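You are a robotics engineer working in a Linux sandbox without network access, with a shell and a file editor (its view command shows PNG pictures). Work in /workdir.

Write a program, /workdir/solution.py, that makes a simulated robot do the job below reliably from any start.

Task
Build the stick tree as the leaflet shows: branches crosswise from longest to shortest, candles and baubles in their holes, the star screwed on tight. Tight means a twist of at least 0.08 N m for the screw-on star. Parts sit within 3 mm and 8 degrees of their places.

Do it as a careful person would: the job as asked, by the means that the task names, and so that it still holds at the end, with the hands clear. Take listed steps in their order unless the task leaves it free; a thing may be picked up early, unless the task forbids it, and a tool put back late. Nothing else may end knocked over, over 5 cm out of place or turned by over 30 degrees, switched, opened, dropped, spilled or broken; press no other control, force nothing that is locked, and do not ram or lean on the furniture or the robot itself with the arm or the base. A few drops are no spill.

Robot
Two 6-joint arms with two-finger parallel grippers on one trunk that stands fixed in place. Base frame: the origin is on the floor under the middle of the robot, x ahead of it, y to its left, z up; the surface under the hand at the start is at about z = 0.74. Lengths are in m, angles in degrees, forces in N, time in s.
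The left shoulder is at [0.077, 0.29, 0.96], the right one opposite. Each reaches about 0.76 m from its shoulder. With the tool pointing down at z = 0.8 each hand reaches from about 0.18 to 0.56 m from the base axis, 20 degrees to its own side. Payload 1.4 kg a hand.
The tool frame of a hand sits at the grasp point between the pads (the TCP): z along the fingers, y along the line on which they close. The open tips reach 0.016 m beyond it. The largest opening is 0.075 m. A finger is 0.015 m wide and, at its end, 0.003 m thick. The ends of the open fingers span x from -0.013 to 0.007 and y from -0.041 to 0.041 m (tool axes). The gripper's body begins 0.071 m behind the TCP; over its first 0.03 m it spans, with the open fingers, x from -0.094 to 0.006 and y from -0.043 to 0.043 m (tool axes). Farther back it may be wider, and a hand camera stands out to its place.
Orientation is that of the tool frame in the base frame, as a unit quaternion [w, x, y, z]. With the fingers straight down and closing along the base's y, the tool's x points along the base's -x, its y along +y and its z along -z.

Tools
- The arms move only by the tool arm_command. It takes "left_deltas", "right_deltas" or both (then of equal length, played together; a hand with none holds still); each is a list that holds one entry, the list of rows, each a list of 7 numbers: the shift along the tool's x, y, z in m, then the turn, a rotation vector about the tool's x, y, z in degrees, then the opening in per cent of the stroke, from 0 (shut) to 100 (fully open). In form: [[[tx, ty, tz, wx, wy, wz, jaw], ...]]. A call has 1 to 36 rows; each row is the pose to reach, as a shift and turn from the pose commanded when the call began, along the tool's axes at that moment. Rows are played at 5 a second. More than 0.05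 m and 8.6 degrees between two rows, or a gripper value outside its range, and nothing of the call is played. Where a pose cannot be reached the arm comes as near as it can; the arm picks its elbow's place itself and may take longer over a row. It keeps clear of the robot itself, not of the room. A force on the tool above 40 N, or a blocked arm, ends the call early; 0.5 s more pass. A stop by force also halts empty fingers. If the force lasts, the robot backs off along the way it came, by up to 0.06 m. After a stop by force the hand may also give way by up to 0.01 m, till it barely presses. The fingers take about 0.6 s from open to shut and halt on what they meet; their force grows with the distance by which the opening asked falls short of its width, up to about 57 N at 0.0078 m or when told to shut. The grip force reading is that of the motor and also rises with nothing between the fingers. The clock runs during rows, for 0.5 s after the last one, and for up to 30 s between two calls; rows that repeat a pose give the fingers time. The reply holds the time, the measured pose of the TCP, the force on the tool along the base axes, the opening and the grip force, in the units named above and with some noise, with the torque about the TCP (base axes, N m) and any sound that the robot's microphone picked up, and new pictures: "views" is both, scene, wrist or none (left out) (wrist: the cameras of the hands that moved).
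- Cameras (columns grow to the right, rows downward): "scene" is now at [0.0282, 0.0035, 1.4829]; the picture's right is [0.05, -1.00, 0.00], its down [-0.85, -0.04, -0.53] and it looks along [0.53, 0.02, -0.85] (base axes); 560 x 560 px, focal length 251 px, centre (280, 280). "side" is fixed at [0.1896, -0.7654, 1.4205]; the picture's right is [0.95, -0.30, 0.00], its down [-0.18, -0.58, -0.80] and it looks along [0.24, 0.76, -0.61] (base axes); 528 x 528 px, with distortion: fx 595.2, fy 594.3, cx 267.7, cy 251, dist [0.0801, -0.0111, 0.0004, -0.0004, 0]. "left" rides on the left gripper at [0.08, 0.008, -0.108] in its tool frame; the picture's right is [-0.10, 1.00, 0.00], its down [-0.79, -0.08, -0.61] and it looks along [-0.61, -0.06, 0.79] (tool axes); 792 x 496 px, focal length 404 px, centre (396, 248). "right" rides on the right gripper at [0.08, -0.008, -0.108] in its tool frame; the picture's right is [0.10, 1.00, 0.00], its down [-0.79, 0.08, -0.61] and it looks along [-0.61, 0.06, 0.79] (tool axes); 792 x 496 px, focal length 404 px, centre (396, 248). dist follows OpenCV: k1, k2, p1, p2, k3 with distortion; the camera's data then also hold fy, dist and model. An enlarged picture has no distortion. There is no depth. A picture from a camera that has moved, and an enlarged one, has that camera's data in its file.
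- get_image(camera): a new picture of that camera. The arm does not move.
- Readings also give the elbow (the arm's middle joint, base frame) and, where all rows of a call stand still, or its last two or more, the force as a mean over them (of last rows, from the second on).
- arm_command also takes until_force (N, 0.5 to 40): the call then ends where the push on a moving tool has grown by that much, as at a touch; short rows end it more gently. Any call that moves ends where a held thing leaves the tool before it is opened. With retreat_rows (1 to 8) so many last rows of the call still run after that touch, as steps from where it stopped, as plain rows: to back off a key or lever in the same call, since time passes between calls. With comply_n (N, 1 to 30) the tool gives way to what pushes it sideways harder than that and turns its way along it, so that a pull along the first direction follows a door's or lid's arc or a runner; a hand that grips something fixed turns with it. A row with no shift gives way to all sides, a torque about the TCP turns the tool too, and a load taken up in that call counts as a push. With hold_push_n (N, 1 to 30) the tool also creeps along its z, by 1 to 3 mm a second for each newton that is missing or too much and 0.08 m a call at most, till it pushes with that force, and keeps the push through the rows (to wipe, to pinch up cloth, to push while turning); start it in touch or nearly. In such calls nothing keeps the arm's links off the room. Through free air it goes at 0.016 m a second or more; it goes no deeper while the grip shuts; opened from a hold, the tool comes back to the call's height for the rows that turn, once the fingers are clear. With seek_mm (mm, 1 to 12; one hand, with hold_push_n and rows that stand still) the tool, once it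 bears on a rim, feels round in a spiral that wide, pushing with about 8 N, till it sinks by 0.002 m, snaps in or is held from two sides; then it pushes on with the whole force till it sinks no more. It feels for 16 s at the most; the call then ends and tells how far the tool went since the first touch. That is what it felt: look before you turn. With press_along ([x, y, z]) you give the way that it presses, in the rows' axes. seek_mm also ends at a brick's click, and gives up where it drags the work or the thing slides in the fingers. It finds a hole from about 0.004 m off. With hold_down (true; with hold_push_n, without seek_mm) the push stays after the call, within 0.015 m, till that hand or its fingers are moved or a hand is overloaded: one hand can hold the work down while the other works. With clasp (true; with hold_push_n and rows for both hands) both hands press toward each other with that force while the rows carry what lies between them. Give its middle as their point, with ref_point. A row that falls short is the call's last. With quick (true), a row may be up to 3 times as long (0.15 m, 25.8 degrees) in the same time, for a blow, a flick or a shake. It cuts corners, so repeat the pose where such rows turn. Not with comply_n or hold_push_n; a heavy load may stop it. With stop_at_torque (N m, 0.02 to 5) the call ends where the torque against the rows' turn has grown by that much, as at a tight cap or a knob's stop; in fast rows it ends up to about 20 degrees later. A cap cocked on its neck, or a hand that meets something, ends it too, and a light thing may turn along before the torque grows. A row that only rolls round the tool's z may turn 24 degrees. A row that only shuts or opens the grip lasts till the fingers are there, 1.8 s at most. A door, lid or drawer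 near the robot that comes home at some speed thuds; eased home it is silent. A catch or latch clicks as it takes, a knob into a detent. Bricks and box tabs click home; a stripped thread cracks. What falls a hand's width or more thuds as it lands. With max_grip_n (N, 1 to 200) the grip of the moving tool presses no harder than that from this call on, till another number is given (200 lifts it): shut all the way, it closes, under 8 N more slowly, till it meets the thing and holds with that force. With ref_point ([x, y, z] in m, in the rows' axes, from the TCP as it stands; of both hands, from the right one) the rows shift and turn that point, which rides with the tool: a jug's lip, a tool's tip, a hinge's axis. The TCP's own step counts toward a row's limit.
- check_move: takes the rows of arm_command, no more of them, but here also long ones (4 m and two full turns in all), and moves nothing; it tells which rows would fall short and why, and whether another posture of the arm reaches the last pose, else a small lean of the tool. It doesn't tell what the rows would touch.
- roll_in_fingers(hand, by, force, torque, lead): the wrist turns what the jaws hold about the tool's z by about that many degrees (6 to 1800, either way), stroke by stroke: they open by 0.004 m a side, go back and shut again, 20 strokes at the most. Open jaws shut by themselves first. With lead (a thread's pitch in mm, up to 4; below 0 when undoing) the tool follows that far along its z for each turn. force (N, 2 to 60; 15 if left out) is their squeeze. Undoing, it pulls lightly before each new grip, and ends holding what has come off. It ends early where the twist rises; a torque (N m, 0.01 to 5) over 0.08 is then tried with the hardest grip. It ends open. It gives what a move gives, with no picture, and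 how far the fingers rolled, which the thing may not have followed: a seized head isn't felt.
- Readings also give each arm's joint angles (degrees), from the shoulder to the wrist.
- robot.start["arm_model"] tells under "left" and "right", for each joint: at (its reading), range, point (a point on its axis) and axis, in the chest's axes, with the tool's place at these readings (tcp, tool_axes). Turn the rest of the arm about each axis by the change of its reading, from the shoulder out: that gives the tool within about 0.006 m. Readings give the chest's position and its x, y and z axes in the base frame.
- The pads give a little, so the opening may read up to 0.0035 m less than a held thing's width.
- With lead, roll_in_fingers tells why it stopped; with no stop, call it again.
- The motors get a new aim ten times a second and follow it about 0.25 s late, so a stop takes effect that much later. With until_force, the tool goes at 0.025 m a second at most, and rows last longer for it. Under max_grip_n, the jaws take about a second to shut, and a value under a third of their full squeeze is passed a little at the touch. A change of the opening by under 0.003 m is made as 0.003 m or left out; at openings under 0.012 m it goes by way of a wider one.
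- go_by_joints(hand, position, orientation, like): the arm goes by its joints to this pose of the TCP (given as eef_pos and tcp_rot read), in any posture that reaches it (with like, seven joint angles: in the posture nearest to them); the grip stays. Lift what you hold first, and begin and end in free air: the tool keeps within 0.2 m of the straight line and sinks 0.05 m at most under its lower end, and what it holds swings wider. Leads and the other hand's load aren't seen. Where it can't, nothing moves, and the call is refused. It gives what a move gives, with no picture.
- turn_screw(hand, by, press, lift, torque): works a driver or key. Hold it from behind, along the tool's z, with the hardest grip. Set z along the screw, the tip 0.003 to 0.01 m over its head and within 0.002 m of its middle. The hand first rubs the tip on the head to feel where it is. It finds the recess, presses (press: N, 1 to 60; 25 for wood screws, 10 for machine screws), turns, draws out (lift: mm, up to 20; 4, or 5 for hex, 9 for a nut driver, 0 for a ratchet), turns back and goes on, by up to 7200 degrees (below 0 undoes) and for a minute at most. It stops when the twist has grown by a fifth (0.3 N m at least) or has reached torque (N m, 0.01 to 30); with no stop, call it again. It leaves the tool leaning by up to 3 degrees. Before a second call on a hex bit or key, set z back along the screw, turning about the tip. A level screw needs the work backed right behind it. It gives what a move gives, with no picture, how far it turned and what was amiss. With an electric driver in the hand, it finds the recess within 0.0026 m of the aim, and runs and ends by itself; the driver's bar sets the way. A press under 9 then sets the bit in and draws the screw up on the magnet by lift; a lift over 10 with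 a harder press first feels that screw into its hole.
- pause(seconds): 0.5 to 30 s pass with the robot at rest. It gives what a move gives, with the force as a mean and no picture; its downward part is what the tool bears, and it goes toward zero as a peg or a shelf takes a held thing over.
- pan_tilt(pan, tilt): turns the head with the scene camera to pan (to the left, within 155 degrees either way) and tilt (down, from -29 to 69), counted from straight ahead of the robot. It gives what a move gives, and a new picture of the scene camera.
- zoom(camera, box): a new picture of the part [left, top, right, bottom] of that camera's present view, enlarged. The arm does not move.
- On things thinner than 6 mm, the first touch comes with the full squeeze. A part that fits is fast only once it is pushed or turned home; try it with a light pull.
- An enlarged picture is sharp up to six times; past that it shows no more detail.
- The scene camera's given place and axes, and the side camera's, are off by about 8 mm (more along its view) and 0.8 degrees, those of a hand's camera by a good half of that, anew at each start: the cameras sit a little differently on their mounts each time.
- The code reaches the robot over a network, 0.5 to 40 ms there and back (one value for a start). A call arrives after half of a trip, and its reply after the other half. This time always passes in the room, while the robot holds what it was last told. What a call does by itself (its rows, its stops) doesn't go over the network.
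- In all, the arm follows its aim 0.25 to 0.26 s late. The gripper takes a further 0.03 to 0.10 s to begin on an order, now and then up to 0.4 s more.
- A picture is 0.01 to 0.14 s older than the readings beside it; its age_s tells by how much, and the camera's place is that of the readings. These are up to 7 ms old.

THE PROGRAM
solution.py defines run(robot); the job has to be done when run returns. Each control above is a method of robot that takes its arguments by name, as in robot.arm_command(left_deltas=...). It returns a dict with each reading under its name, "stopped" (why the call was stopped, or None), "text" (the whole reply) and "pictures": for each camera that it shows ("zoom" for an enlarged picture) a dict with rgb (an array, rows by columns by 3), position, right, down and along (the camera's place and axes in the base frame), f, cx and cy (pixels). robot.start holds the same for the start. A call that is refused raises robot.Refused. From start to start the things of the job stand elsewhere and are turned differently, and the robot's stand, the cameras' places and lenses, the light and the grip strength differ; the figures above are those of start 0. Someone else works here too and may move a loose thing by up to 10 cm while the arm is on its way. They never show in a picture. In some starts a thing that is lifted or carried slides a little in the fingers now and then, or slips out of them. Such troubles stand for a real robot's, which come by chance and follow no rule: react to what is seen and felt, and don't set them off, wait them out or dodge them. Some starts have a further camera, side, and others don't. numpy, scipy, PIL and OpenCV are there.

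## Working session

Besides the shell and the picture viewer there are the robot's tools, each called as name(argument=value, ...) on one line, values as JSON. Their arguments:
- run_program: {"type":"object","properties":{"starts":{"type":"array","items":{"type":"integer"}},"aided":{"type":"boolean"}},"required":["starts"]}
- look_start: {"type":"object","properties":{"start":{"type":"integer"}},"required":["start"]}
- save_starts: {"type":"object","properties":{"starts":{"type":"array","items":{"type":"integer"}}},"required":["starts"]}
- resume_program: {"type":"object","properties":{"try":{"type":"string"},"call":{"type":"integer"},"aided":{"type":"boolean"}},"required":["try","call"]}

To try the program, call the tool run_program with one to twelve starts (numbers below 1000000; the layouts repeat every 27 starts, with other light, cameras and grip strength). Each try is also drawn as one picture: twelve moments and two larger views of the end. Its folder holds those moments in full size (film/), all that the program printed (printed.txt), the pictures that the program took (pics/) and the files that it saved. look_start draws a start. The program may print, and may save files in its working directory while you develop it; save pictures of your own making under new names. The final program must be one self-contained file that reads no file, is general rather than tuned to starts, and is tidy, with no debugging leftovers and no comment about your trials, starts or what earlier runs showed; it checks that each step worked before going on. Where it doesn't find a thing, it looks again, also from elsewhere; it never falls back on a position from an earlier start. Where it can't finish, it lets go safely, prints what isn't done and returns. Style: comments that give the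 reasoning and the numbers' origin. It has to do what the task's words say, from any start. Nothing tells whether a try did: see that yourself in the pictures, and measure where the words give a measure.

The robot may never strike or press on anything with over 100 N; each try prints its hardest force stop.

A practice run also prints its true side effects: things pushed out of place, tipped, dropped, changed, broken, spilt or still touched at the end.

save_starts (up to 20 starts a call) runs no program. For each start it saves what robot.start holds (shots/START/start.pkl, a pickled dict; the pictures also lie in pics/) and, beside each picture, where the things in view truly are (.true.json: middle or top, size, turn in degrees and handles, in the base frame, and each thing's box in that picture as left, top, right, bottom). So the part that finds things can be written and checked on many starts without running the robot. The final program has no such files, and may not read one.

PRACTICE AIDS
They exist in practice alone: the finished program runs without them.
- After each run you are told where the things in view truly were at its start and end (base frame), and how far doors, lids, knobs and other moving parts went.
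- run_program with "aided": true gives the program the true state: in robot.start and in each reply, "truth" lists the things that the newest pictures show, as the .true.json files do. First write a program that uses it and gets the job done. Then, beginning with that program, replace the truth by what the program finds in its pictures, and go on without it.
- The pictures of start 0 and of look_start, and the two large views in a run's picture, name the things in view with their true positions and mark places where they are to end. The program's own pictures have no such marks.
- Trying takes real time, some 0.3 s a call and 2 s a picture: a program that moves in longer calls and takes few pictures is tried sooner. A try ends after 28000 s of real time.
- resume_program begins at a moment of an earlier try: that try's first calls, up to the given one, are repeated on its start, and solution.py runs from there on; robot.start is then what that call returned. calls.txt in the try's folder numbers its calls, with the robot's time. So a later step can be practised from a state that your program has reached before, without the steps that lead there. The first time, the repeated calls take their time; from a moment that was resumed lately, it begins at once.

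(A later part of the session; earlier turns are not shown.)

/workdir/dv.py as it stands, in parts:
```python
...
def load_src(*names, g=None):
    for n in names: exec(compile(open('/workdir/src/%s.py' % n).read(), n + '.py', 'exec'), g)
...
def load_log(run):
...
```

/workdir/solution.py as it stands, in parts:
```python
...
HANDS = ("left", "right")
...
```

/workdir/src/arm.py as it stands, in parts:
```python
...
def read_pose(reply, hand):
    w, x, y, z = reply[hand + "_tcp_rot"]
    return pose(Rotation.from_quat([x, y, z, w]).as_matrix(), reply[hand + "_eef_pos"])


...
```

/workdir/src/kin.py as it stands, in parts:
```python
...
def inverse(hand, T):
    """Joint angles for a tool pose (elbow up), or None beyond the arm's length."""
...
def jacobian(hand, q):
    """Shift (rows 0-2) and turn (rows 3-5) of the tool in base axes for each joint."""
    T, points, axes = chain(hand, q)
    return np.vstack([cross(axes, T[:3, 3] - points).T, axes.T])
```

```bash
cd /workdir && cat src/arm.py src/rig.py src/devlog.py dv.py build.py
```

```text
# ---------------------------------------------------------------- where an arm truly is

# The readings miss the true hand by degrees. Pictures of known things show that this model leaves about
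# 0.4 mm: its terms, with the mean and spread that they have before the first picture.
OFFSET, SAG, LASH, BASE, MOUNT = (slice(6 * i, 6 * i + 6) for i in range(5))
MODEL_MEAN = np.concatenate([
    np.radians([0, 0.25, -0.1, 0, 0, 0]),                      # zero of each joint
    np.radians([0, 0.04, 0.02, 0.62, 1.0, 0.3]),               # its give for each N m of weight
    np.radians([-0.17, -0.06, -0.02, -0.04, -0.07, -0.06]),    # half its backlash
    np.zeros(3), np.radians([0, -0.9, 0]),                     # the shoulder's place and tilt
    [0.0001, -0.0005, -0.0003], np.zeros(3)])                  # the camera on the hand, beyond its fit to the fingers
MODEL_SPREAD = np.concatenate([
    np.radians([1.0, 0.6, 0.7, 2.2, 2.0, 2.5]), np.radians([0.001, 0.03, 0.06, 0.2, 0.5, 0.3]),
    np.radians([0.02, 0.02, 0.02, 0.02, 0.03, 0.02]), [0.011, 0.008, 0.003], np.radians([0.2, 0.4, 0.01]),
    [0.0003] * 3, np.radians([0.1] * 3)])
UNMODELLED = np.radians([0.035, 0.02, 0.02, 0.04, 0.05, 0.05])
# How far the command has to lead each joint to keep it moving against its friction, down and up.
DRAG = np.radians([[-0.2, -1.0, -0.75, -0.65, -0.6, -0.55], [0.2, 0.85, 1.3, 0.65, 0.6, 0.55]])


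def read_pose(reply, hand):
    w, x, y, z = reply[hand + "_tcp_rot"]
    return pose(Rotation.from_quat([x, y, z, w]).as_matrix(), reply[hand + "_eef_pos"])


def weight_on_joints(hand, q):
    """The torque (N m) of the links' rough weights about each joint."""
    T, points, axes = chain(hand, q)
    torque = np.zeros(6)
    for mass, centre, joints in ((1.0, (points[1] + points[2]) / 2, 2), (1.6, 0.45 * points[2] + 0.55 * points[3], 3),
                                 (0.5, points[4], 4), (0.8, apply(T, (-0.04, 0, -0.11)), 6)):
        lever = centre - points[:joints]
        torque[:joints] += 9.81 * mass * (lever[:, 0] * axes[:joints, 1] - lever[:, 1] * axes[:joints, 0])
    return torque


def spread_at(point):
    """Turns a shift and a turn about the origin into the shift at `point` and that turn."""
    M = np.eye(6)
    M[:3, 3:] = cross(np.eye(3), point).T
    return M


class Arm:
    """One arm: its motors' angles, and the model that tells from them where the hand truly is."""

    def __init__(self, hand, start):
        self.hand = hand
        self.read = inverse(hand, read_pose(start, hand))
        self.aim = self.read.copy()
        self.lash = np.zeros(6)  # -1 to 1: the side of its backlash at which each joint lies
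        self.drag = DRAG.copy()
        self.opening = self.jaw = FULL_OPENING  # as measured and as commanded
        self.camera_mount = self.told_mount = inv(read_pose(start, hand)) @ told_pose(start["pictures"][hand])
        self.model, self.doubt = MODEL_MEAN.copy(), np.diag(MODEL_SPREAD ** 2)
        self.shoulder = np.array([SHOULDER_X, SIDE[hand] * SHOULDER_Y, SHOULDER_Z])
        self.held = self.grip = self.grip_doubt = None  # a part in the fingers, and its pose in the tool's frame
        self.adopt()

    def adopt(self):
        base, mount = self.model[BASE], self.model[MOUNT]
        self.base = shifted(turned(np.eye(4), base[3:], self.shoulder), base[:3])
        self.from_base = inv(self.base)
        self.mount = self.camera_mount @ pose(rot(mount[3:]), mount[:3])

    def error(self, q, lash=0.0):
        return self.model[OFFSET] + self.model[SAG] * weight_on_joints(self.hand, q) + self.model[LASH] * lash

    @property
    def q(self):
        """The true joint angles; all plans are made in these."""
        return self.read + self.error(self.read, self.lash)

    def motors(self, q):
        return q - self.error(q - self.model[OFFSET])

    def tool(self, q=None):
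        return self.base @ forward(self.hand, self.q if q is None else q)

    def solve(self, T):
        return inverse(self.hand, self.from_base @ T)

    def room(self, q):
        return -90.0 if q is None else room_in_joints(q - self.model[OFFSET])

    def carried(self, opening=None, held=True):
        """The beads of the hand, and of what it holds, in the tool's frame."""
        beads = hand_beads(self.hand, self.opening if opening is None else opening)
        return np.vstack([beads, moved_beads(self.grip, self.held.shape.beads)]) if held and self.held else beads

    def beads(self, q=None, carried=None):
        return moved_beads(self.base, arm_beads(self.hand, self.q if q is None else q,
                                                self.carried() if carried is None else carried))

    def moved(self, path, read):
        """Follow the backlash along the way that the motors went."""
        for a, b in zip([self.read] + path, path + [read]):
            self.lash = np.clip(self.lash - (b - a) / np.minimum(self.model[LASH], -2e-4), -1, 1)
        self.read = read

    def camera_terms(self):
        """The camera's pose, its change with the model's terms, and the spread that the model leaves."""
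        q = self.q
        tool = self.tool(q)
        T = tool @ self.mount
        joints = spread_at(T[:3, 3] - tool[:3, 3]) @ jacobian(self.hand, q)
        H = np.hstack([joints, joints * weight_on_joints(self.hand, self.read), joints * self.lash,
                       spread_at(T[:3, 3] - self.shoulder), np.kron(np.eye(2), T[:3, :3])])
        return T, H, joints * UNMODELLED ** 2 @ joints.T + np.diag([1e-4 ** 2] * 3 + [2e-4 ** 2] * 3)

    def camera(self):
        T, H, rest = self.camera_terms()
        return Thing(None, T, H @ self.doubt @ H.T + rest, self.hand)

    def learn(self, camera):
        """A Kalman step from a fitted camera. The fit began with this model's doubt, which is taken out again."""
        T, H, rest = self.camera_terms()
        before = H @ self.doubt @ H.T + rest
        gain = self.doubt @ H.T @ np.linalg.inv(before)
        self.model = self.model + gain @ difference(camera.T, T)
        self.doubt = self.doubt - gain @ (before - camera.covariance) @ gain.T
        self.adopt()
# ---------------------------------------------------------------- moving and looking


class Trouble(Exception):
    """A step did not go as it was planned."""


def in_axes(R, covariance):
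    """A covariance of shift and turn, turned by R."""
    M = np.kron(np.eye(2), R)
    return M @ doubt_matrix(covariance) @ M.T


class Rig:
    """The robot, with what is known of its arms and of the table."""

    def __init__(self, robot):
        self.robot = robot
        self.arms = {hand: Arm(hand, robot.start) for hand in HANDS}
        self.rng = np.random.default_rng(1)
        self.bench = self.head = self.head_lens = None

    def other(self, arm):
        return self.arms[OTHER[arm.hand]]

    def note(self, reply, moved=None, path=()):
        for arm in self.arms.values():
            if arm.hand + "_eef_pos" in reply:
                read = inverse(arm.hand, read_pose(reply, arm.hand))
                arm.moved(list(path) if arm is moved else [], arm.read if read is None else read)
                arm.opening = max(0.0, reply[arm.hand + "_gripper_width"])
        return reply

    def anchor(self, arm, aim):
        """Rows count from the commanded pose, which only this call sets outright."""
        T = forward(arm.hand, np.clip(aim, JOINT_LOW + 0.01, JOINT_HIGH - 0.01))
        x, y, z, w = Rotation.from_matrix(T[:3, :3]).as_quat().tolist()
        self.note(self.robot.go_by_joints(hand=arm.hand, position=T[:3, 3].tolist(), orientation=[w, x, y, z]))
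        arm.aim = inverse(arm.hand, T)

    def play(self, arm, aims, jaw=None, **options):
        """Command these motor angles, a row each."""
        arm.jaw = arm.jaw if jaw is None else min(jaw, FULL_OPENING)
        rows, last = [], arm.aim
        for aim in aims:
            aim = np.clip(aim, JOINT_LOW + 0.003, JOINT_HIGH - 0.003)
            far, turn = gap(forward(arm.hand, last), forward(arm.hand, aim))
            n = 1 + int(max(far / 0.047, turn / 8.0))  # under the limits for a row
            rows += [last + (aim - last) * (i + 1) / n for i in range(n)]
            last = aim
        for chunk in (rows[i:i + 36] for i in range(0, len(rows), 36)):
            back, deltas, path = inv(forward(arm.hand, arm.aim)), [], [arm.read]
            for aim in chunk:
                D = back @ forward(arm.hand, aim)
                deltas.append([*D[:3, 3].tolist(), *np.degrees(rotvec(D[:3, :3])).tolist(), 100 * arm.jaw / FULL_OPENING])
                path.append(np.clip(path[-1], aim - arm.drag[1], aim - arm.drag[0]))
            reply = self.robot.arm_command(**{arm.hand + "_deltas": [deltas]}, **options)
            # Over a long way the rows tell best how a joint came to rest; over a short one the readings do.
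            path = np.where(np.ptp(path, axis=0) > 0.02, np.array(path) - path[-1] + inverse(arm.hand, read_pose(reply, arm.hand)), arm.read)
            self.note(reply, arm, path)
            arm.aim = chunk[-1]
            if reply["stopped"] or "out of reach" in reply["text"]:
                if "commanded pose is now the measured one" in reply["text"]:
                    arm.aim = arm.read.copy()
                else:
                    self.anchor(arm, arm.read)
                raise Trouble(reply["stopped"] or f"the {arm.hand} arm fell short")
        return reply

    def glide(self, arm, path, relax=True, **options):
        """Follow true joint angles, a row each, with the command leading each joint by its friction."""
        at, aims = arm.q, []
        for q in path:
            going = np.sign(q - at) * (abs(q - at) > 0.0015)
            at = np.where(going != 0, q, at)
            lead = np.where(going == 0, arm.drag.mean(0), np.where(going > 0, arm.drag[1], arm.drag[0]))
            aims.append(arm.motors(at) - arm.model[LASH] * going + lead)
        rest = [arm.motors(at) + arm.drag.mean(0)] if relax else []
        return self.play(arm, aims + aims[-1:] + rest, **options)

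    def obstacles(self, arm, but=()):
        return Solids(self.bench.things(but) + self.bench.room, self.other(arm).beads())

    def travel(self, arm, goal, jaw=None):
        """Go through free air to true joint angles, the slower the closer things are."""
        solids = self.obstacles(arm)
        carried = arm.carried(None if jaw is None else max(jaw, arm.opening))
        way = None
        for margin in (0.025, 0.012):
            way = way or find_way(arm.q, goal, lambda q: arm.beads(q, carried), arm.room, solids, margin, self.rng)
        if way is None:
            raise Trouble(f"no free way for the {arm.hand} arm")
        path, step = [], 0.008
        for a, b in zip(way, way[1:]):
            s = 0.0
            while s < 1:
                beads = arm.beads(a + s * (b - a), carried)
                rate = max(100 * np.linalg.norm(arm.beads(a + (s + 0.01) * (b - a), carried) - beads, axis=1).max(), 1e-6)
                step = min(0.045, step + 0.015, 0.006 + 0.6 * max(solids.gap(beads), 0), 0.01 + 0.5 * (1 - s) * rate)
                s = min(1.0, s + step / rate)
                path.append(a + s * (b - a))
        self.glide(arm, path, jaw=jaw)

    def line(self, arm, T, step=0.01, **options):
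        """Take the tool straight to a pose."""
        start = arm.tool()
        far, turn = gap(start, T)
        n = 1 + int(max(far, turn / 400) / step)
        path = [arm.solve(blend(start, T, (i + 1) / n)) for i in range(n)]
        if min(arm.room(q) for q in path) < -1:
            raise Trouble(f"a straight way is out of the {arm.hand} arm's reach")
        return self.glide(arm, path, **options)

    def settle(self, arm, T, point=(0, 0, 0), within=(0.001, 0.001, 0.001), tries=6):
        """Bring a point of the tool to where it is at pose T, by the readings. Returns what is still missing.

        The shoulder and elbow stick and then jump by a third of a degree, and the base joint is loose, so the
        last millimetres are left to the wrist, at the price of a slight lean."""
        within = np.asarray(within)
        for attempt in range(tries + 1):
            q, tool = arm.q, arm.tool()
            miss = np.concatenate([apply(T, point) - apply(tool, point), difference(T, tool)[3:]])
            if attempt == tries or (abs(miss[:3]) < within).all() and np.linalg.norm(miss[3:]) < 0.02:
                return miss[:3]
            J = spread_at(apply(tool, point) - tool[:3, 3]) @ jacobian(arm.hand, q)
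            weight = np.concatenate([1 / within, [60, 60, 60]])
            best = None
            for free in ([3, 4, 5], [0, 3, 4, 5], [2, 3, 4, 5], [1, 3, 4, 5], [0, 2, 3, 4, 5], [0, 1, 3, 4, 5], range(6)):
                move = np.zeros(6)
                A = J[:, free] * weight[:, None]
                move[free] = np.linalg.solve(A.T @ A + 100 * np.eye(len(free)), A.T @ (miss * weight))
                cost = (((J @ move - miss) * weight) ** 2).sum() + 0.45 * (len(free) - 3)
                if best is None or cost < best[0]:
                    best = cost, move
            going = np.sign(best[1]) * (abs(best[1]) > 0.0004)
            move = (best[1] - arm.model[LASH] * (going - arm.lash)) * abs(going)
            lead = np.where(going == 0, arm.drag.mean(0), np.where(going > 0, arm.drag[1], arm.drag[0]))
            before = arm.read
            self.play(arm, [before + move + lead] * 3 + [before + move + arm.drag.mean(0)])
            short = np.clip(before + move - arm.read, -0.005, 0.005)
            for side in (0, 1):
                arm.drag[side] += 0.6 * short * (going == 2 * side - 1)
            arm.drag = np.clip(arm.drag, DRAG - 0.6 * abs(DRAG), DRAG + 0.6 * abs(DRAG))

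    def set_jaw(self, arm, opening, **options):
        self.play(arm, [arm.aim] * 2, opening, **options)

    def covers(self, cameras=None):
        return [Cover(arm.beads(carried=arm.carried(held=False)), 0.002, (cameras or {}).get(arm.hand))
                for arm in self.arms.values()]

    def hand_picture(self, arm):
        picture = self.robot.get_image(camera=arm.hand)["pictures"][arm.hand]
        read = inverse(arm.hand, told_pose(picture) @ inv(arm.told_mount))
        arm.moved([], arm.read if read is None else read)
        return picture

    def head_view(self, points, size=None):
        """An enlarged picture from the head that holds the points, stitched from several if need be."""
        f, centre, width = self.head_lens
        local = apply(inv(self.head.T), points)
        uv = centre + f * local[:, :2] / local[:, 2:]
        size = size or int(np.clip(np.ptp(uv, axis=0).max(), width / 6 + 1, width))
        edges = []
        for low, high in zip(np.clip(uv.min(0), 0, width), np.clip(uv.max(0), 0, width)):
            n = max(1, int(np.ceil((high - low - 12) / (size - 10))))
            starts = np.linspace(low, high - size, n) if n > 1 else np.array([(low + high - size) / 2])
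            edges.append(np.clip(starts, 0, width - size).astype(int).tolist())
        pictures = [self.robot.zoom(camera="scene", box=[x, y, x + size, y + size])["pictures"]["zoom"]
                    for x, y in itertools.product(*edges)]
        return View(stitched(pictures), self.head)

    def look(self, arms, head_at=None, pictures=None):
        """Fit all that the hands' cameras show, and the head's around `head_at`: the arms' models, the parts and
        what is held are brought up to date. Each part gets `seen`, its count of edge points, and `score`."""
        pictures = pictures or [self.hand_picture(arm) for arm in arms]
        cameras = {hand: arm.camera() for hand, arm in self.arms.items()}
        views = [View(picture, cameras[arm.hand]) for arm, picture in zip(arms, pictures)]
        if head_at is not None:
            views.append(self.head_view(head_at + 0.1 * np.array([(0, -1, 0.3), (0, 1, -1)])))
        holders = [arm for arm in self.arms.values() if arm.held]
        for arm in holders:
            tool = arm.tool()
            arm.held.T, arm.held.carrier = tool @ arm.grip, cameras[arm.hand]
            arm.held.doubt = in_axes(tool[:3, :3], arm.grip_doubt)
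        things = self.bench.things() + [arm.held for arm in holders]
        before = [t.T for t in things]
        pairs = [(view, t) for view in views for t in things if view.shows(t)]
        unsure = max(leeway(view, self.bench.fixed[0]) for view in views) > 0.008
        traces = fit(pairs, things + self.covers(cameras) + self.bench.room[1:], None, (5, 4, 2, 1.2) if unsure else (3, 1.8, 1.2))
        trusted = all(agreement([t for t in traces if t.view is view]) > 0.45 for view in views[:len(arms)])
        for thing, T in zip(things, before):
            own = [t for t in traces if t.thing is thing]
            thing.seen, thing.score = sum(t.n for t in own), agreement(own)
            thing.share = thing.seen / max(1, sum(t.expected for t in own))
            if thing.carrier is None and thing.doubt is not None:
                if trusted and thing.score > 0.4:
                    thing.doubt = thing.covariance + doubt_matrix(DRIFT)
                else:
                    thing.T = T
        for arm in holders:
            held, tool = arm.held, cameras[arm.hand].T @ inv(arm.mount)
            if held.score > 0.4:
                arm.grip = inv(tool) @ held.T
                arm.grip_doubt = in_axes(tool[:3, :3].T, held.covariance) + doubt_matrix(DRIFT)
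            held.carrier = None
        for arm in arms if trusted else ():
            if hasattr(cameras[arm.hand], "covariance"):
                arm.learn(cameras[arm.hand])
        DEV.look(self, views, traces)
        return trusted
import pickle as _pk, time as _tm
class _Log:
    """Development only: keeps every call and reply."""
    def __init__(s, robot):
        s._r = robot; s.start = robot.start; s.Refused = robot.Refused; s.n = 0
        s.f = open('log.pkl', 'wb'); s._w('start', {}, robot.start)
    def _w(s, name, kw, r, wall=0):
        r = dict(r); P = {}
        for c, p in (r.get('pictures') or {}).items():
            p = dict(p); p['jpg'] = cv2.imencode('.png', p.pop('rgb'), [cv2.IMWRITE_PNG_COMPRESSION, 1])[1].tobytes(); P[c] = p
        r['pictures'] = P; r['wall'] = wall; r['cpu'] = _tm.process_time()
        _pk.dump((s.n, name, kw, r), s.f); s.f.flush()
    def note(s, tag, **kw):
        _pk.dump((s.n, 'note', dict(kw, tag=tag), {}), s.f); s.f.flush()
    def __getattr__(s, name):
        fn = getattr(s._r, name)
        def call(**kw):
            t = _tm.time(); r = fn(**kw); s.n += 1; s._w(name, kw, r, _tm.time() - t); return r
        return call
np.set_printoptions(precision=4, suppress=True, linewidth=170)
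class _Dev:
    log = None; k = 0; out = None
    def say(s, *a):
        if s.out is None: s.out = open('dev.txt', 'w')
        print('[%d]' % (s.log.n if s.log else 0), *a, file=s.out, flush=True)
    def look(s, rig, views, traces):
        rec = []
        for v in views:
            pts = []
            for t in traces:
                if t.view is v and t.n:
                    uv = v.project(apply(t.thing.T, t.local))[0]; pts.append(np.column_stack([uv, (t.trust > 0.2) & (abs(t.misfit()[0]) < 1.5)]).astype(np.float32))
            rec.append((v.camera.name, np.vstack(pts) if pts else np.zeros((0, 3)), v.camera.T.copy()))
        things = {id(t.thing): t.thing for t in traces if t.n}
        if s.log: s.log.note('look', views=rec, things=[(t.name, t.T.copy(), t.seen, t.score) for t in things.values()])
    def save(s, job, tag):
        def th(t): return None if t is None else (t.name, t.T, t.doubt, {k: v for k, v in t.__dict__.items() if k not in ('shape', 'carrier')})
        A = {h: {k: (th(v) if k == 'held' else v) for k, v in a.__dict__.items()} for h, a in job.arms.items()}
        st = dict(arms=A, foot=job.bench.foot, loose=[th(t) for t in job.bench.loose], built=[th(t) for t in job.bench.built], head=th(job.head), lens=job.head_lens, extra={k: v for k, v in job.__dict__.items() if k in ('wanted', 'done')})
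        _pk.dump(st, open('state_%s_%d.pkl' % (tag, s.log.n + s.base), 'wb')); s.say('saved', tag, s.log.n + s.base)
    base = 0
    def load(s, cls, robot, path):
        st = _pk.load(open(path, 'rb')); job = cls.__new__(cls); job.robot = robot; job.rng = np.random.default_rng(2); s.base = int(path.split('_')[-1][:-4])
        def th(x):
            if x is None: return None
            t = Thing(SHAPES.get(x[0]), x[1]); t.__dict__.update(x[3]); return t
        job.arms = {}
        for h, d in st['arms'].items():
            a = Arm.__new__(Arm); a.__dict__.update(d); a.held = th(d['held']); job.arms[h] = a
        job.bench = Bench(st['foot']); job.bench.loose = [th(t) for t in st['loose']]; job.bench.built = [th(t) for t in st['built']]
        job.head = th(st['head']); job.head_lens = st['lens']; job.__dict__.update(st['extra']); return job
DEV = _Dev()
"""dev helpers"""
import pickle, glob, json, os, sys
def load_src(*names, g=None):
    for n in names: exec(compile(open('/workdir/src/%s.py' % n).read(), n + '.py', 'exec'), g)
import numpy as np, cv2
np.set_printoptions(precision=4, suppress=True, linewidth=170)
class Pic(dict):
    def __missing__(s, k):
        if k == 'rgb':
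            return cv2.imdecode(np.frombuffer(s['jpg'], np.uint8), 1)
        raise KeyError(k)
def load_log(run):
    d = run if os.path.isdir(run) else sorted(glob.glob('/workdir/runs/%s*' % run))[0]
    out = []
    with open(d + '/log.pkl', 'rb') as f:
        while True:
            try: e = pickle.load(f)
            except Exception: break
            if e[3].get('pictures'): e[3]['pictures'] = {c: Pic(p) for c, p in e[3]['pictures'].items()}
            out.append(e)
    return out
def calls(run): return {e[0]: e for e in load_log(run) if e[1] != 'note'}
def draw(view, traces=(), scale=1, label=None):
    im = cv2.resize(view.rgb, None, fx=scale, fy=scale, interpolation=cv2.INTER_CUBIC).copy()
    for t in traces:
        if t.view is not view or not t.n: continue
        miss = t.misfit()[0]; uv = view.project(t.local @ t.thing.T[:3, :3].T + t.thing.T[:3, 3])[0]
        for p, m, w in zip(uv, miss, t.trust):
            c = (0, 255, 255) if (w > 0.2 and abs(m) < 1.5) else (255, 0, 255)
            cv2.circle(im, tuple(int(v) for v in np.rint(((p + 0.5) * scale - 0.5) * 16)), 18, c, -1, cv2.LINE_AA, 4)
    if label: cv2.putText(im, str(label), (4, 16), 0, 0.55, (255, 255, 0), 2)
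    return im
def sheet(ims, out='/workdir/tmp/a.png', cols=2, scale=1.0):
    ims = [cv2.resize(i, None, fx=scale, fy=scale, interpolation=cv2.INTER_AREA) if scale != 1 else i for i in ims]
    h = max(i.shape[0] for i in ims); w = max(i.shape[1] for i in ims); rows = -(-len(ims) // cols)
    M = np.zeros((h * rows, w * cols, 3), np.uint8)
    for k, i in enumerate(ims): M[k // cols * h:k // cols * h + i.shape[0], k % cols * w:k % cols * w + i.shape[1]] = i
    cv2.imwrite(out, M[..., ::-1])
import sys
parts=sys.argv[1:]
open('solution.py','w').write('\n\n'.join(open('src/%s.py'%p).read().strip('\n')+'\n' for p in parts))
import py_compile; py_compile.compile('solution.py',doraise=True)
```

View /workdir/start0/pics/000_scene.png

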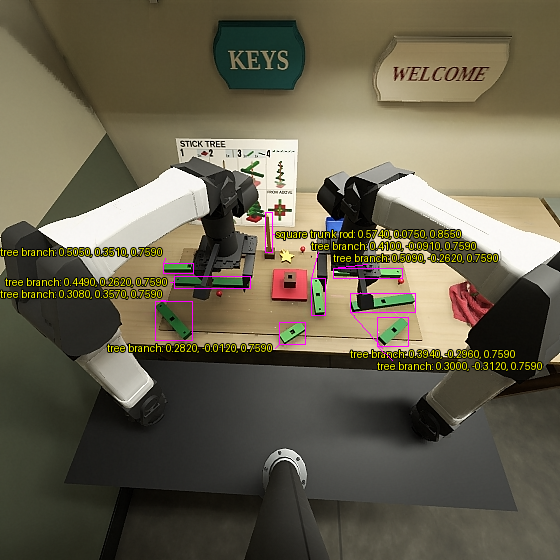

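View /workdir/start0/pics/000_side.png

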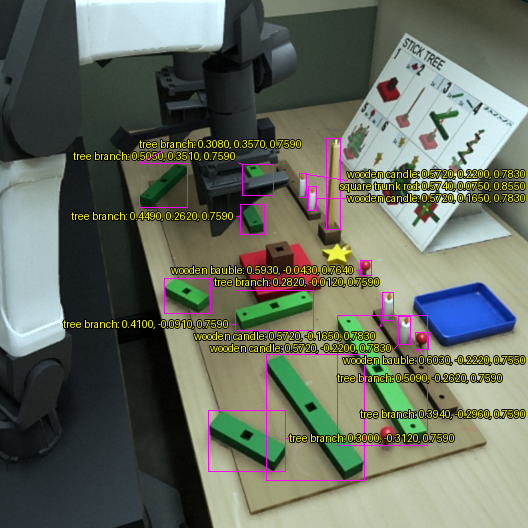

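```bash
cd /workdir && cat t11.py src/x3.py src/x_base.py; sed -n 1,60p t15.py; cat lay.py; ls runs; ls start0 start0/pics
```

```text
from dv import *
load_src('head','kin','shapes','fit','parts','body','survey','x_base',g=globals())
import time
ALL=['rod','star']+['branch %d'%i for i in range(1,9)]+['candle','bauble']*4
def survey(d,verbose=True):
    C=calls(d); Z=[e[3]['pictures']['zoom'] for e in C.values() if e[1]=='zoom']
    for z in Z: z['rgb']=z['rgb']
    t=time.time(); pic=stitched(Z); told=told_pose(pic); cam=Thing(None,told.copy(),(0.02,2)); v=View(pic,cam)
    F=find_foot(v); b=Bench(F)
    tr=fit([(v,x) for x in b.fixed[:4]],search=0.012,rounds=(4,3)); tr=fit([(v,x) for x in b.fixed],search=0.0,rounds=(3,2,1.2))
    a0=[round(x.agreement(),2) for x in tr]; cam.doubt=None; t1=time.time()
    r=C[4][3]; b.look_over(v,ALL,[Cover(arm_beads(h,inverse(h,read_pose(r,h)),hand_beads(h,0.075)),0.01) for h in HANDS]); t2=time.time()
    truth=C[0][3]['truth']+C[max(k for k in C if C[k][1]=='get_image')][3]['truth']; rod=[x for x in truth if 'rod' in x['name']][0]
    G=pose(None,np.array([*rod['centre'][:2],0.749])-[0.125,0.075,0])@inv(F)
    err=[]
    for x in b.loose:
        c=apply(G@x.T,[0,0,{'rod':0.106,'candle':0.032,'bauble':0.0155}.get(x.name,0)]); n=min(truth,key=lambda y:np.linalg.norm(y['centre']-c)); e=np.linalg.norm(n['centre']-c)*1000
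        err.append('%s %.2f/%.1f'%(x.name[:3]+x.name[-1],x.score,e))
    if verbose: print(d,a0,'t %.1f %.1f'%(t1-t,t2-t1),'missing',b.missing(ALL),'\n   ',' '.join(err))
    return b,v,G,C
if __name__=='__main__':
  ims=[]
  for d in sorted(glob.glob('runs/00[67]*')):
    b,v,G,C=survey(d)
    ims.append(draw(v,fit([(v,x.copy()) for x in b.things()],rounds=(1.2,),spacing=5))[60:500])
  sheet(ims[1:2]+ims[4:6],cols=1)
def rough_foot(pic):
    v = View(pic, Thing(None, told_pose(pic)))
    m = (paint_match(v.soft, 'red') > 0.5).astype(np.uint8)
    n, lab, st, cen = cv2.connectedComponentsWithStats(cv2.morphologyEx(m, cv2.MORPH_CLOSE, np.ones((5, 5))))
    best = None
    for i in range(1, n):
        p = v.on_level(cen[i], 0.769)
        if 0.25 < p[0] < 0.6 and abs(p[1]) < 0.22 and (best is None or st[i, 4] > best[0]): best = (st[i, 4], p)
    return v, best[1]
def follow(x, h, way, hold=3, **kw):
    qs = []
    for a, b in zip(way, way[1:]):
        n = int(np.ceil(max(abs(b - a) @ (0.5, 0.5, 0.4, 0.2, 0.17, 0.1) / 0.045, np.degrees(abs(b - a).sum()) / 8, 1)))
        qs += [a + (b - a) * (i + 1) / n for i in range(n)]
    P = [forward(h, q) for q in qs + [qs[-1]] * hold]
    while len(P) > 36: x.play(h, P[:30]); P = P[30:]
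    return x.play(h, P, **kw)
def run(robot):
    x = X(robot); rng = np.random.default_rng(int(robot.start['left_eef_pos'][0] * 1e4))
    for h in HANDS:
        x.joints(h, shifted(x.cmd[h], [-0.01, 0, 0.01]))
        x.line(h, pose(tool_axes(0, 0), [0.26, 0.42 * SIDE[h], 1.0]), step=0.045)
    x.r.pan_tilt(pan=0, tilt=58)
    pic = x.r.get_image(camera='scene')['pictures']['scene']
    v, p = rough_foot(pic); print('foot', p, pic['f'])
    uv = v.project([(a, p[1] + b, 0.75) for a in (p[0] - 0.24, p[0] + 0.24) for b in (-0.5, 0.5)])[0]
    lo, hi = np.floor(uv.min(0)).astype(int), np.ceil(uv.max(0)).astype(int); print(lo, hi)
    S = 160
    top = int((lo[1] + hi[1] - S) // 2)
    for left in np.linspace(max(lo[0], 0), min(hi[0], 560) - S, int(np.ceil((hi[0] - lo[0] - 10) / (S - 10)))).astype(int):
        x.r.zoom(camera='scene', box=[int(left), top, int(left) + S, top + S])
    F = pose(None, (p[0], p[1], 0.749))
    keep = Thing(Shape().box((0.6, 1.3), 0, 0.07).post(0.03, 0, 0.22, (0.125, 0.075)), F)
    for h in HANDS:
        o = OTHER[h]; home = inverse(h, x.cmd[h])
        solids = Solids([keep, surroundings(F), robot_stand()], arm_beads(o, inverse(o, x.cmd[o]), hand_beads(o, 0.075)))
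        hb = hand_beads(h, 0.075); at = lambda q: arm_beads(h, q, hb)
        cam = inv(read_pose(robot.start, h)) @ told_pose(robot.start['pictures'][h])
        Q = []
        while len(Q) < N_POSES:
            R = tool_axes(rng.uniform(-150, 150), rng.uniform(-30, 45)); R = R @ rot([rng.normal() * 0.2, 0, 0])
            g = p + (rng.uniform(-0.08, 0.12), rng.uniform(-0.2, 0.2) + 0.08 * SIDE[h], rng.uniform(0, 0.1))
            T = pose(R, g - R @ (cam[:3, 3] + cam[:3, 2] * rng.uniform(0.2, 0.42)))
            q = inverse(h, T)
            if room_in_joints(q) < 6 or solids.gap(at(q)) < 0.035: continue
            Q.append(q)
        while Q:
            now = inverse(h, x.cmd[h]); q = Q.pop(int(np.argmin([abs(q - now).sum() for q in Q])))
            way = find_way(now, q, at, solids, 0.035, rng)
            if way is None: print('no way'); continue
            r = follow(x, h, way, views='wrist')
            if r['stopped'] or 'reach' in r['text']: print('ABORT', r['text'][-300:]); return
        follow(x, h, find_way(inverse(h, x.cmd[h]), home, at, solids, 0.035, rng))
    if FRICTION:
        h = 'left'; q0 = inverse(h, pose(tool_axes(-30, 50), [0.40, 0.1, 0.93])); follow(x, h, [inverse(h, x.cmd[h]), q0])
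        D = np.radians([0.3, 1.3, 1.4, 0.8, 0.6, 0.6])
        for kind in range(4):
            for rep in range(6):
                q = q0 + rng.normal(size=6) * np.radians(0.5)
                if kind == 0: amp = [2.5, -2.5, 2, -2, 1.6, -1.6, 1.3, -1.3, 1, -1, 0, 0]
                if kind == 1: amp = np.repeat([1.8, -1.6, 1.4, -1.2, 1.1, -1.0, 0], 2)
                if kind == 2: amp = [-3, -3, -2, -1, 0, 0.8, 0.8, 0.8, 0]
                if kind == 3: amp = [3, 3, 2, 1, 0, -0.8, -0.8, -0.8, 0]
                x.play(h, [forward(h, q + a * D) for a in amp]); x.show(h, 'kind%d' % kind)
N_POSES = 18; FRICTION = True
np.set_printoptions(precision=4, suppress=True, linewidth=170)
def read_pose(r, h):
    w, x, y, z = r[h + '_tcp_rot']
    return pose(Rotation.from_quat([x, y, z, w]).as_matrix(), r[h + '_eef_pos'])
def row(A, B, jaw):
    D = inv(A) @ B
    return [*map(float, D[:3, 3]), *map(float, np.degrees(rotvec(D[:3, :3]))), float(jaw)]
class X:
    def __init__(s, robot):
        s.r = _Log(robot); s.last = robot.start
        s.cmd = {h: read_pose(robot.start, h) for h in HANDS}; s.jaw = {h: 100 for h in HANDS}
    def play(s, h, poses, **kw):
        r = s.r.arm_command(**{h + '_deltas': [[row(s.cmd[h], P, s.jaw[h]) for P in poses]]}, **kw)
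        s.cmd[h] = poses[-1]; s.last = r
        if r['stopped']: print('STOP', r['stopped'])
        s.r.note('cmd', hand=h, T=poses[-1])
        return r
    def line(s, h, T, hold=0, step=0.03, **kw):
        d, a = gap(s.cmd[h], T); n = max(1, int(np.ceil(max(d / step, a / 6))))
        return s.play(h, [blend(s.cmd[h], T, (i + 1) / n) for i in range(n)] + [T] * hold, **kw)
    def joints(s, h, T):
        x, y, z, w = Rotation.from_matrix(T[:3, :3]).as_quat()
        r = s.r.go_by_joints(hand=h, position=[float(v) for v in T[:3, 3]], orientation=[float(w), float(x), float(y), float(z)])
        s.cmd[h] = T; s.last = r; s.r.note('cmd', hand=h, T=T); return r
    def show(s, h, tag=''):
        T = read_pose(s.last, h); C = s.cmd[h]
        print(tag, 't %.1f' % s.last['time_s'], 'dp', np.round((T[:3, 3] - C[:3, 3]) * 1000, 1), 'dq', np.round(np.degrees(inverse(h, T) - inverse(h, C)), 2), 'F', s.last[h + '_ft_force'], 'M', s.last[h + '_wrist_torque'])
from dv import *
load_src('head','kin','shapes','fit','parts','body','survey','arm',g=globals())
from t14 import lastdir
out=pickle.load(open('tmp/cal.pkl','rb')); rng=np.random.default_rng(0); ALLE=[]; X=[]
for (d,h),data in list(out.items())[:8]:
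    for rep in range(4):
        a=Arm(h,calls(d)[0][3]) if rep==0 else a; a.camera_mount=data[0]['mount']; a.model=MODEL_MEAN.copy(); a.doubt=np.diag(MODEL_SPREAD**2); a.adopt(); E=[]
        for i in rng.permutation(len(data)):
            D=data[i]; a.read=inverse(h,D['read']); a.lash=lastdir(h,D); c=a.camera()
            e=difference(D['true'],c.T); W=np.linalg.inv(D['cov']*0.5); P=np.linalg.inv(c.doubt); c.covariance=np.linalg.inv(W+P); m=c.covariance@W@e
            E.append((gap(D['true']@inv(a.mount),a.tool())[0]*1000,e@np.linalg.solve(c.doubt+D['cov']*0.5,e)))
            c.T=pose(rot(m[3:])@c.T[:3,:3],c.p+m[:3]); a.learn(c)
        ALLE.append(E)
    X.append(a.model)
ALLE=np.array(ALLE); print('rms mm',np.sqrt((ALLE[...,0]**2).mean(0)).round(1)); print('chi2',ALLE[...,1].mean(0).round(0))
X=np.array(X); k=np.r_[np.full(18,57.3),[1000]*3,[57.3]*3,[1000]*3,[57.3]*3]
for i in range(5): print((X.mean(0)*k)[6*i:6*i+6].round(2),(X.std(0)*k)[6*i:6*i+6].round(2))
import json,glob,sys
for s in range(31):
    T={}
    for c in ('scene','left','right','side'):
        try: d=json.load(open(f'shots/{s}/pics/000_{c}.true.json'))
        except: continue
        for t in d['things']:
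            T[(t['name'],tuple(t['centre']))]=t
    print('start',s, 'side' if glob.glob(f'shots/{s}/pics/000_side.png') else '')
    names=sorted(set(k[0] for k in T))
    for n in names:
        print('   ',n[:14],' '.join('%s(%.3f,%.3f,%.3f|%d%s)'%(('L%d'%(t['size'][0]*1000) if 'branch' in n else ''),*t['centre'],t['yaw'],(' T%d'%t['tilt'] if t['tilt'] else '')) for k,t in T.items() if k[0]==n))
003_start0
004_start0
005_start0
006_start0
006_start1
006_start2
006_start4
007_start11
007_start19
007_start23
007_start9
start0:
pics

start0/pics:
000_left.json
000_left.png
000_right.json
000_right.png
000_scene.json
000_scene.png
000_side.json
000_side.png
```

```bash
cd /workdir && export OMP_NUM_THREADS=1 && cat > t16.py <<'EOF'
from dv import *
load_src('head','kin','shapes','fit','parts','body','survey','arm',g=globals())
for d in sorted(glob.glob('runs/007*'))[:2]:
    L=load_log(d); rows={h:[] for h in HANDS}; last=None
    for e in L:
        if e[1]=='arm_command': last=e
        if e[1]=='note' and e[2]['tag']=='cmd' and last is not None:
            h=e[2]['hand']; r=last[3]
            if h+'_deltas' not in last[2]: continue
            q=inverse(h,read_pose(r,h)); a=inverse(h,e[2]['T'])
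            tau=jacobian(h,q).T@np.r_[r[h+'_ft_force'],r[h+'_wrist_torque']]
            rows[h].append(np.r_[a-q,tau])
    for h in HANDS:
        R=np.array(rows[h]); print(d,h,len(R))
        for j in range(6):
            A=np.c_[R[:,j],np.ones(len(R))]; k=np.linalg.lstsq(A,R[:,6+j],rcond=None)[0]
            print('  j',j+1,'k %.1f c %.2f res %.3f  lag sd %.2f deg'%(k[0],k[1],(A@k-R[:,6+j]).std(),np.degrees(R[:,j].std())))
print(last[3]['text'][:900]); print(last[3].keys())
EOF
python t16.py
```

```text
runs/007_start11 left 45
  j 1 k -24.9 c 0.00 res 0.260  lag sd 0.31 deg
  j 2 k 18.5 c 0.11 res 0.294  lag sd 0.72 deg
  j 3 k -75.9 c -0.08 res 0.433  lag sd 0.60 deg
  j 4 k -10.3 c 0.16 res 0.658  lag sd 0.44 deg
  j 5 k 0.1 c -0.01 res 0.118  lag sd 0.45 deg
  j 6 k -3.9 c -0.00 res 0.113  lag sd 0.40 deg
runs/007_start11 right 20
  j 1 k -15.8 c 0.07 res 0.191  lag sd 0.31 deg
  j 2 k 15.6 c 0.20 res 0.458  lag sd 1.03 deg
  j 3 k -71.3 c -0.10 res 0.494  lag sd 0.89 deg
  j 4 k 15.2 c 0.16 res 0.872  lag sd 0.70 deg
  j 5 k -2.2 c -0.01 res 0.128  lag sd 0.69 deg
  j 6 k -3.5 c 0.05 res 0.143  lag sd 0.86 deg
runs/007_start19 left 45
  j 1 k -34.9 c 0.04 res 0.317  lag sd 0.26 deg
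  j 2 k 15.9 c 0.10 res 0.321  lag sd 0.73 deg
  j 3 k -70.1 c 0.13 res 0.456  lag sd 0.64 deg
  j 4 k -3.7 c 0.01 res 0.658  lag sd 0.59 deg
  j 5 k -1.4 c 0.01 res 0.116  lag sd 0.62 deg
  j 6 k -2.0 c 0.03 res 0.105  lag sd 0.52 deg
runs/007_start19 right 21
  j 1 k -29.6 c 0.01 res 0.394  lag sd 0.44 deg
  j 2 k 16.9 c 0.21 res 0.463  lag sd 1.26 deg
  j 3 k -76.4 c 0.00 res 0.690  lag sd 0.92 deg
  j 4 k 55.7 c 0.36 res 0.867  lag sd 0.64 deg
  j 5 k -2.5 c -0.04 res 0.140  lag sd 0.71 deg
  j 6 k -5.0 c 0.03 res 0.157  lag sd 0.70 deg
time_s: 224.8
left_eef_pos: [0.4005, 0.1026, 0.9252]
left_tcp_rot: [0.405, 0.235, 0.878, -0.098]
left_ft_force: [0.3, -0.1, -1.2]
left_wrist_torque: [-0.03, -0.01, 0.02]
left_gripper_width: 0.0749
left_finger_force: 0.0
left_joint angles: [30.7, -1.6, 0.0, 130.8, 1.6, 91.5, 0.1]
left_elbow: [0.0711, 0.2939, 1.2239]
right_eef_pos: [0.2592, -0.4177, 0.9918]
right_tcp_rot: [-0.01, -0.008, 1.0, 0.009]
right_ft_force: [0.5, 0.6, -2.6]
right_wrist_torque: [0.03, -0.04, 0.06]
right_gripper_width: 0.0749
right_finger_force: 0.0
right_joint angles: [-25.9, 0.9, 0.0, 101.3, 79.4, 89.6, -26.8]
right_elbow: [0.082, -0.3099, 1.2242]
left joints allow a turn about the tool's z of: [120.0, -120.0]
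chest position: [-0.0002, 0.0, 0.96]
chest axes: [[1.0, 0.0, 0.0], [0.0, 1.0, 0.0], [0.0, 0.0, 1.0]]
head pan, tilt: [0.0, 58.1]
dict_keys(['stopped', 'text', 'time_s', 'left_eef_pos', 'left_tcp_rot', 'left_ft_force', 'left_wrist_torque', 'left_gripper_width', 'left_finger_force', 'left_joint angles', 'left_elbow', 'right_eef_pos', 'right_tcp_rot', 'right_ft_force', 'right_wrist_torque', 'right_gripper_width', 'right_finger_force', 'right_joint angles', 'right_elbow', "left joints allow a turn about the tool's z of", 'chest position', 'chest axes', 'head pan, tilt', 'truth', 'pictures', 'wall', 'cpu'])
```

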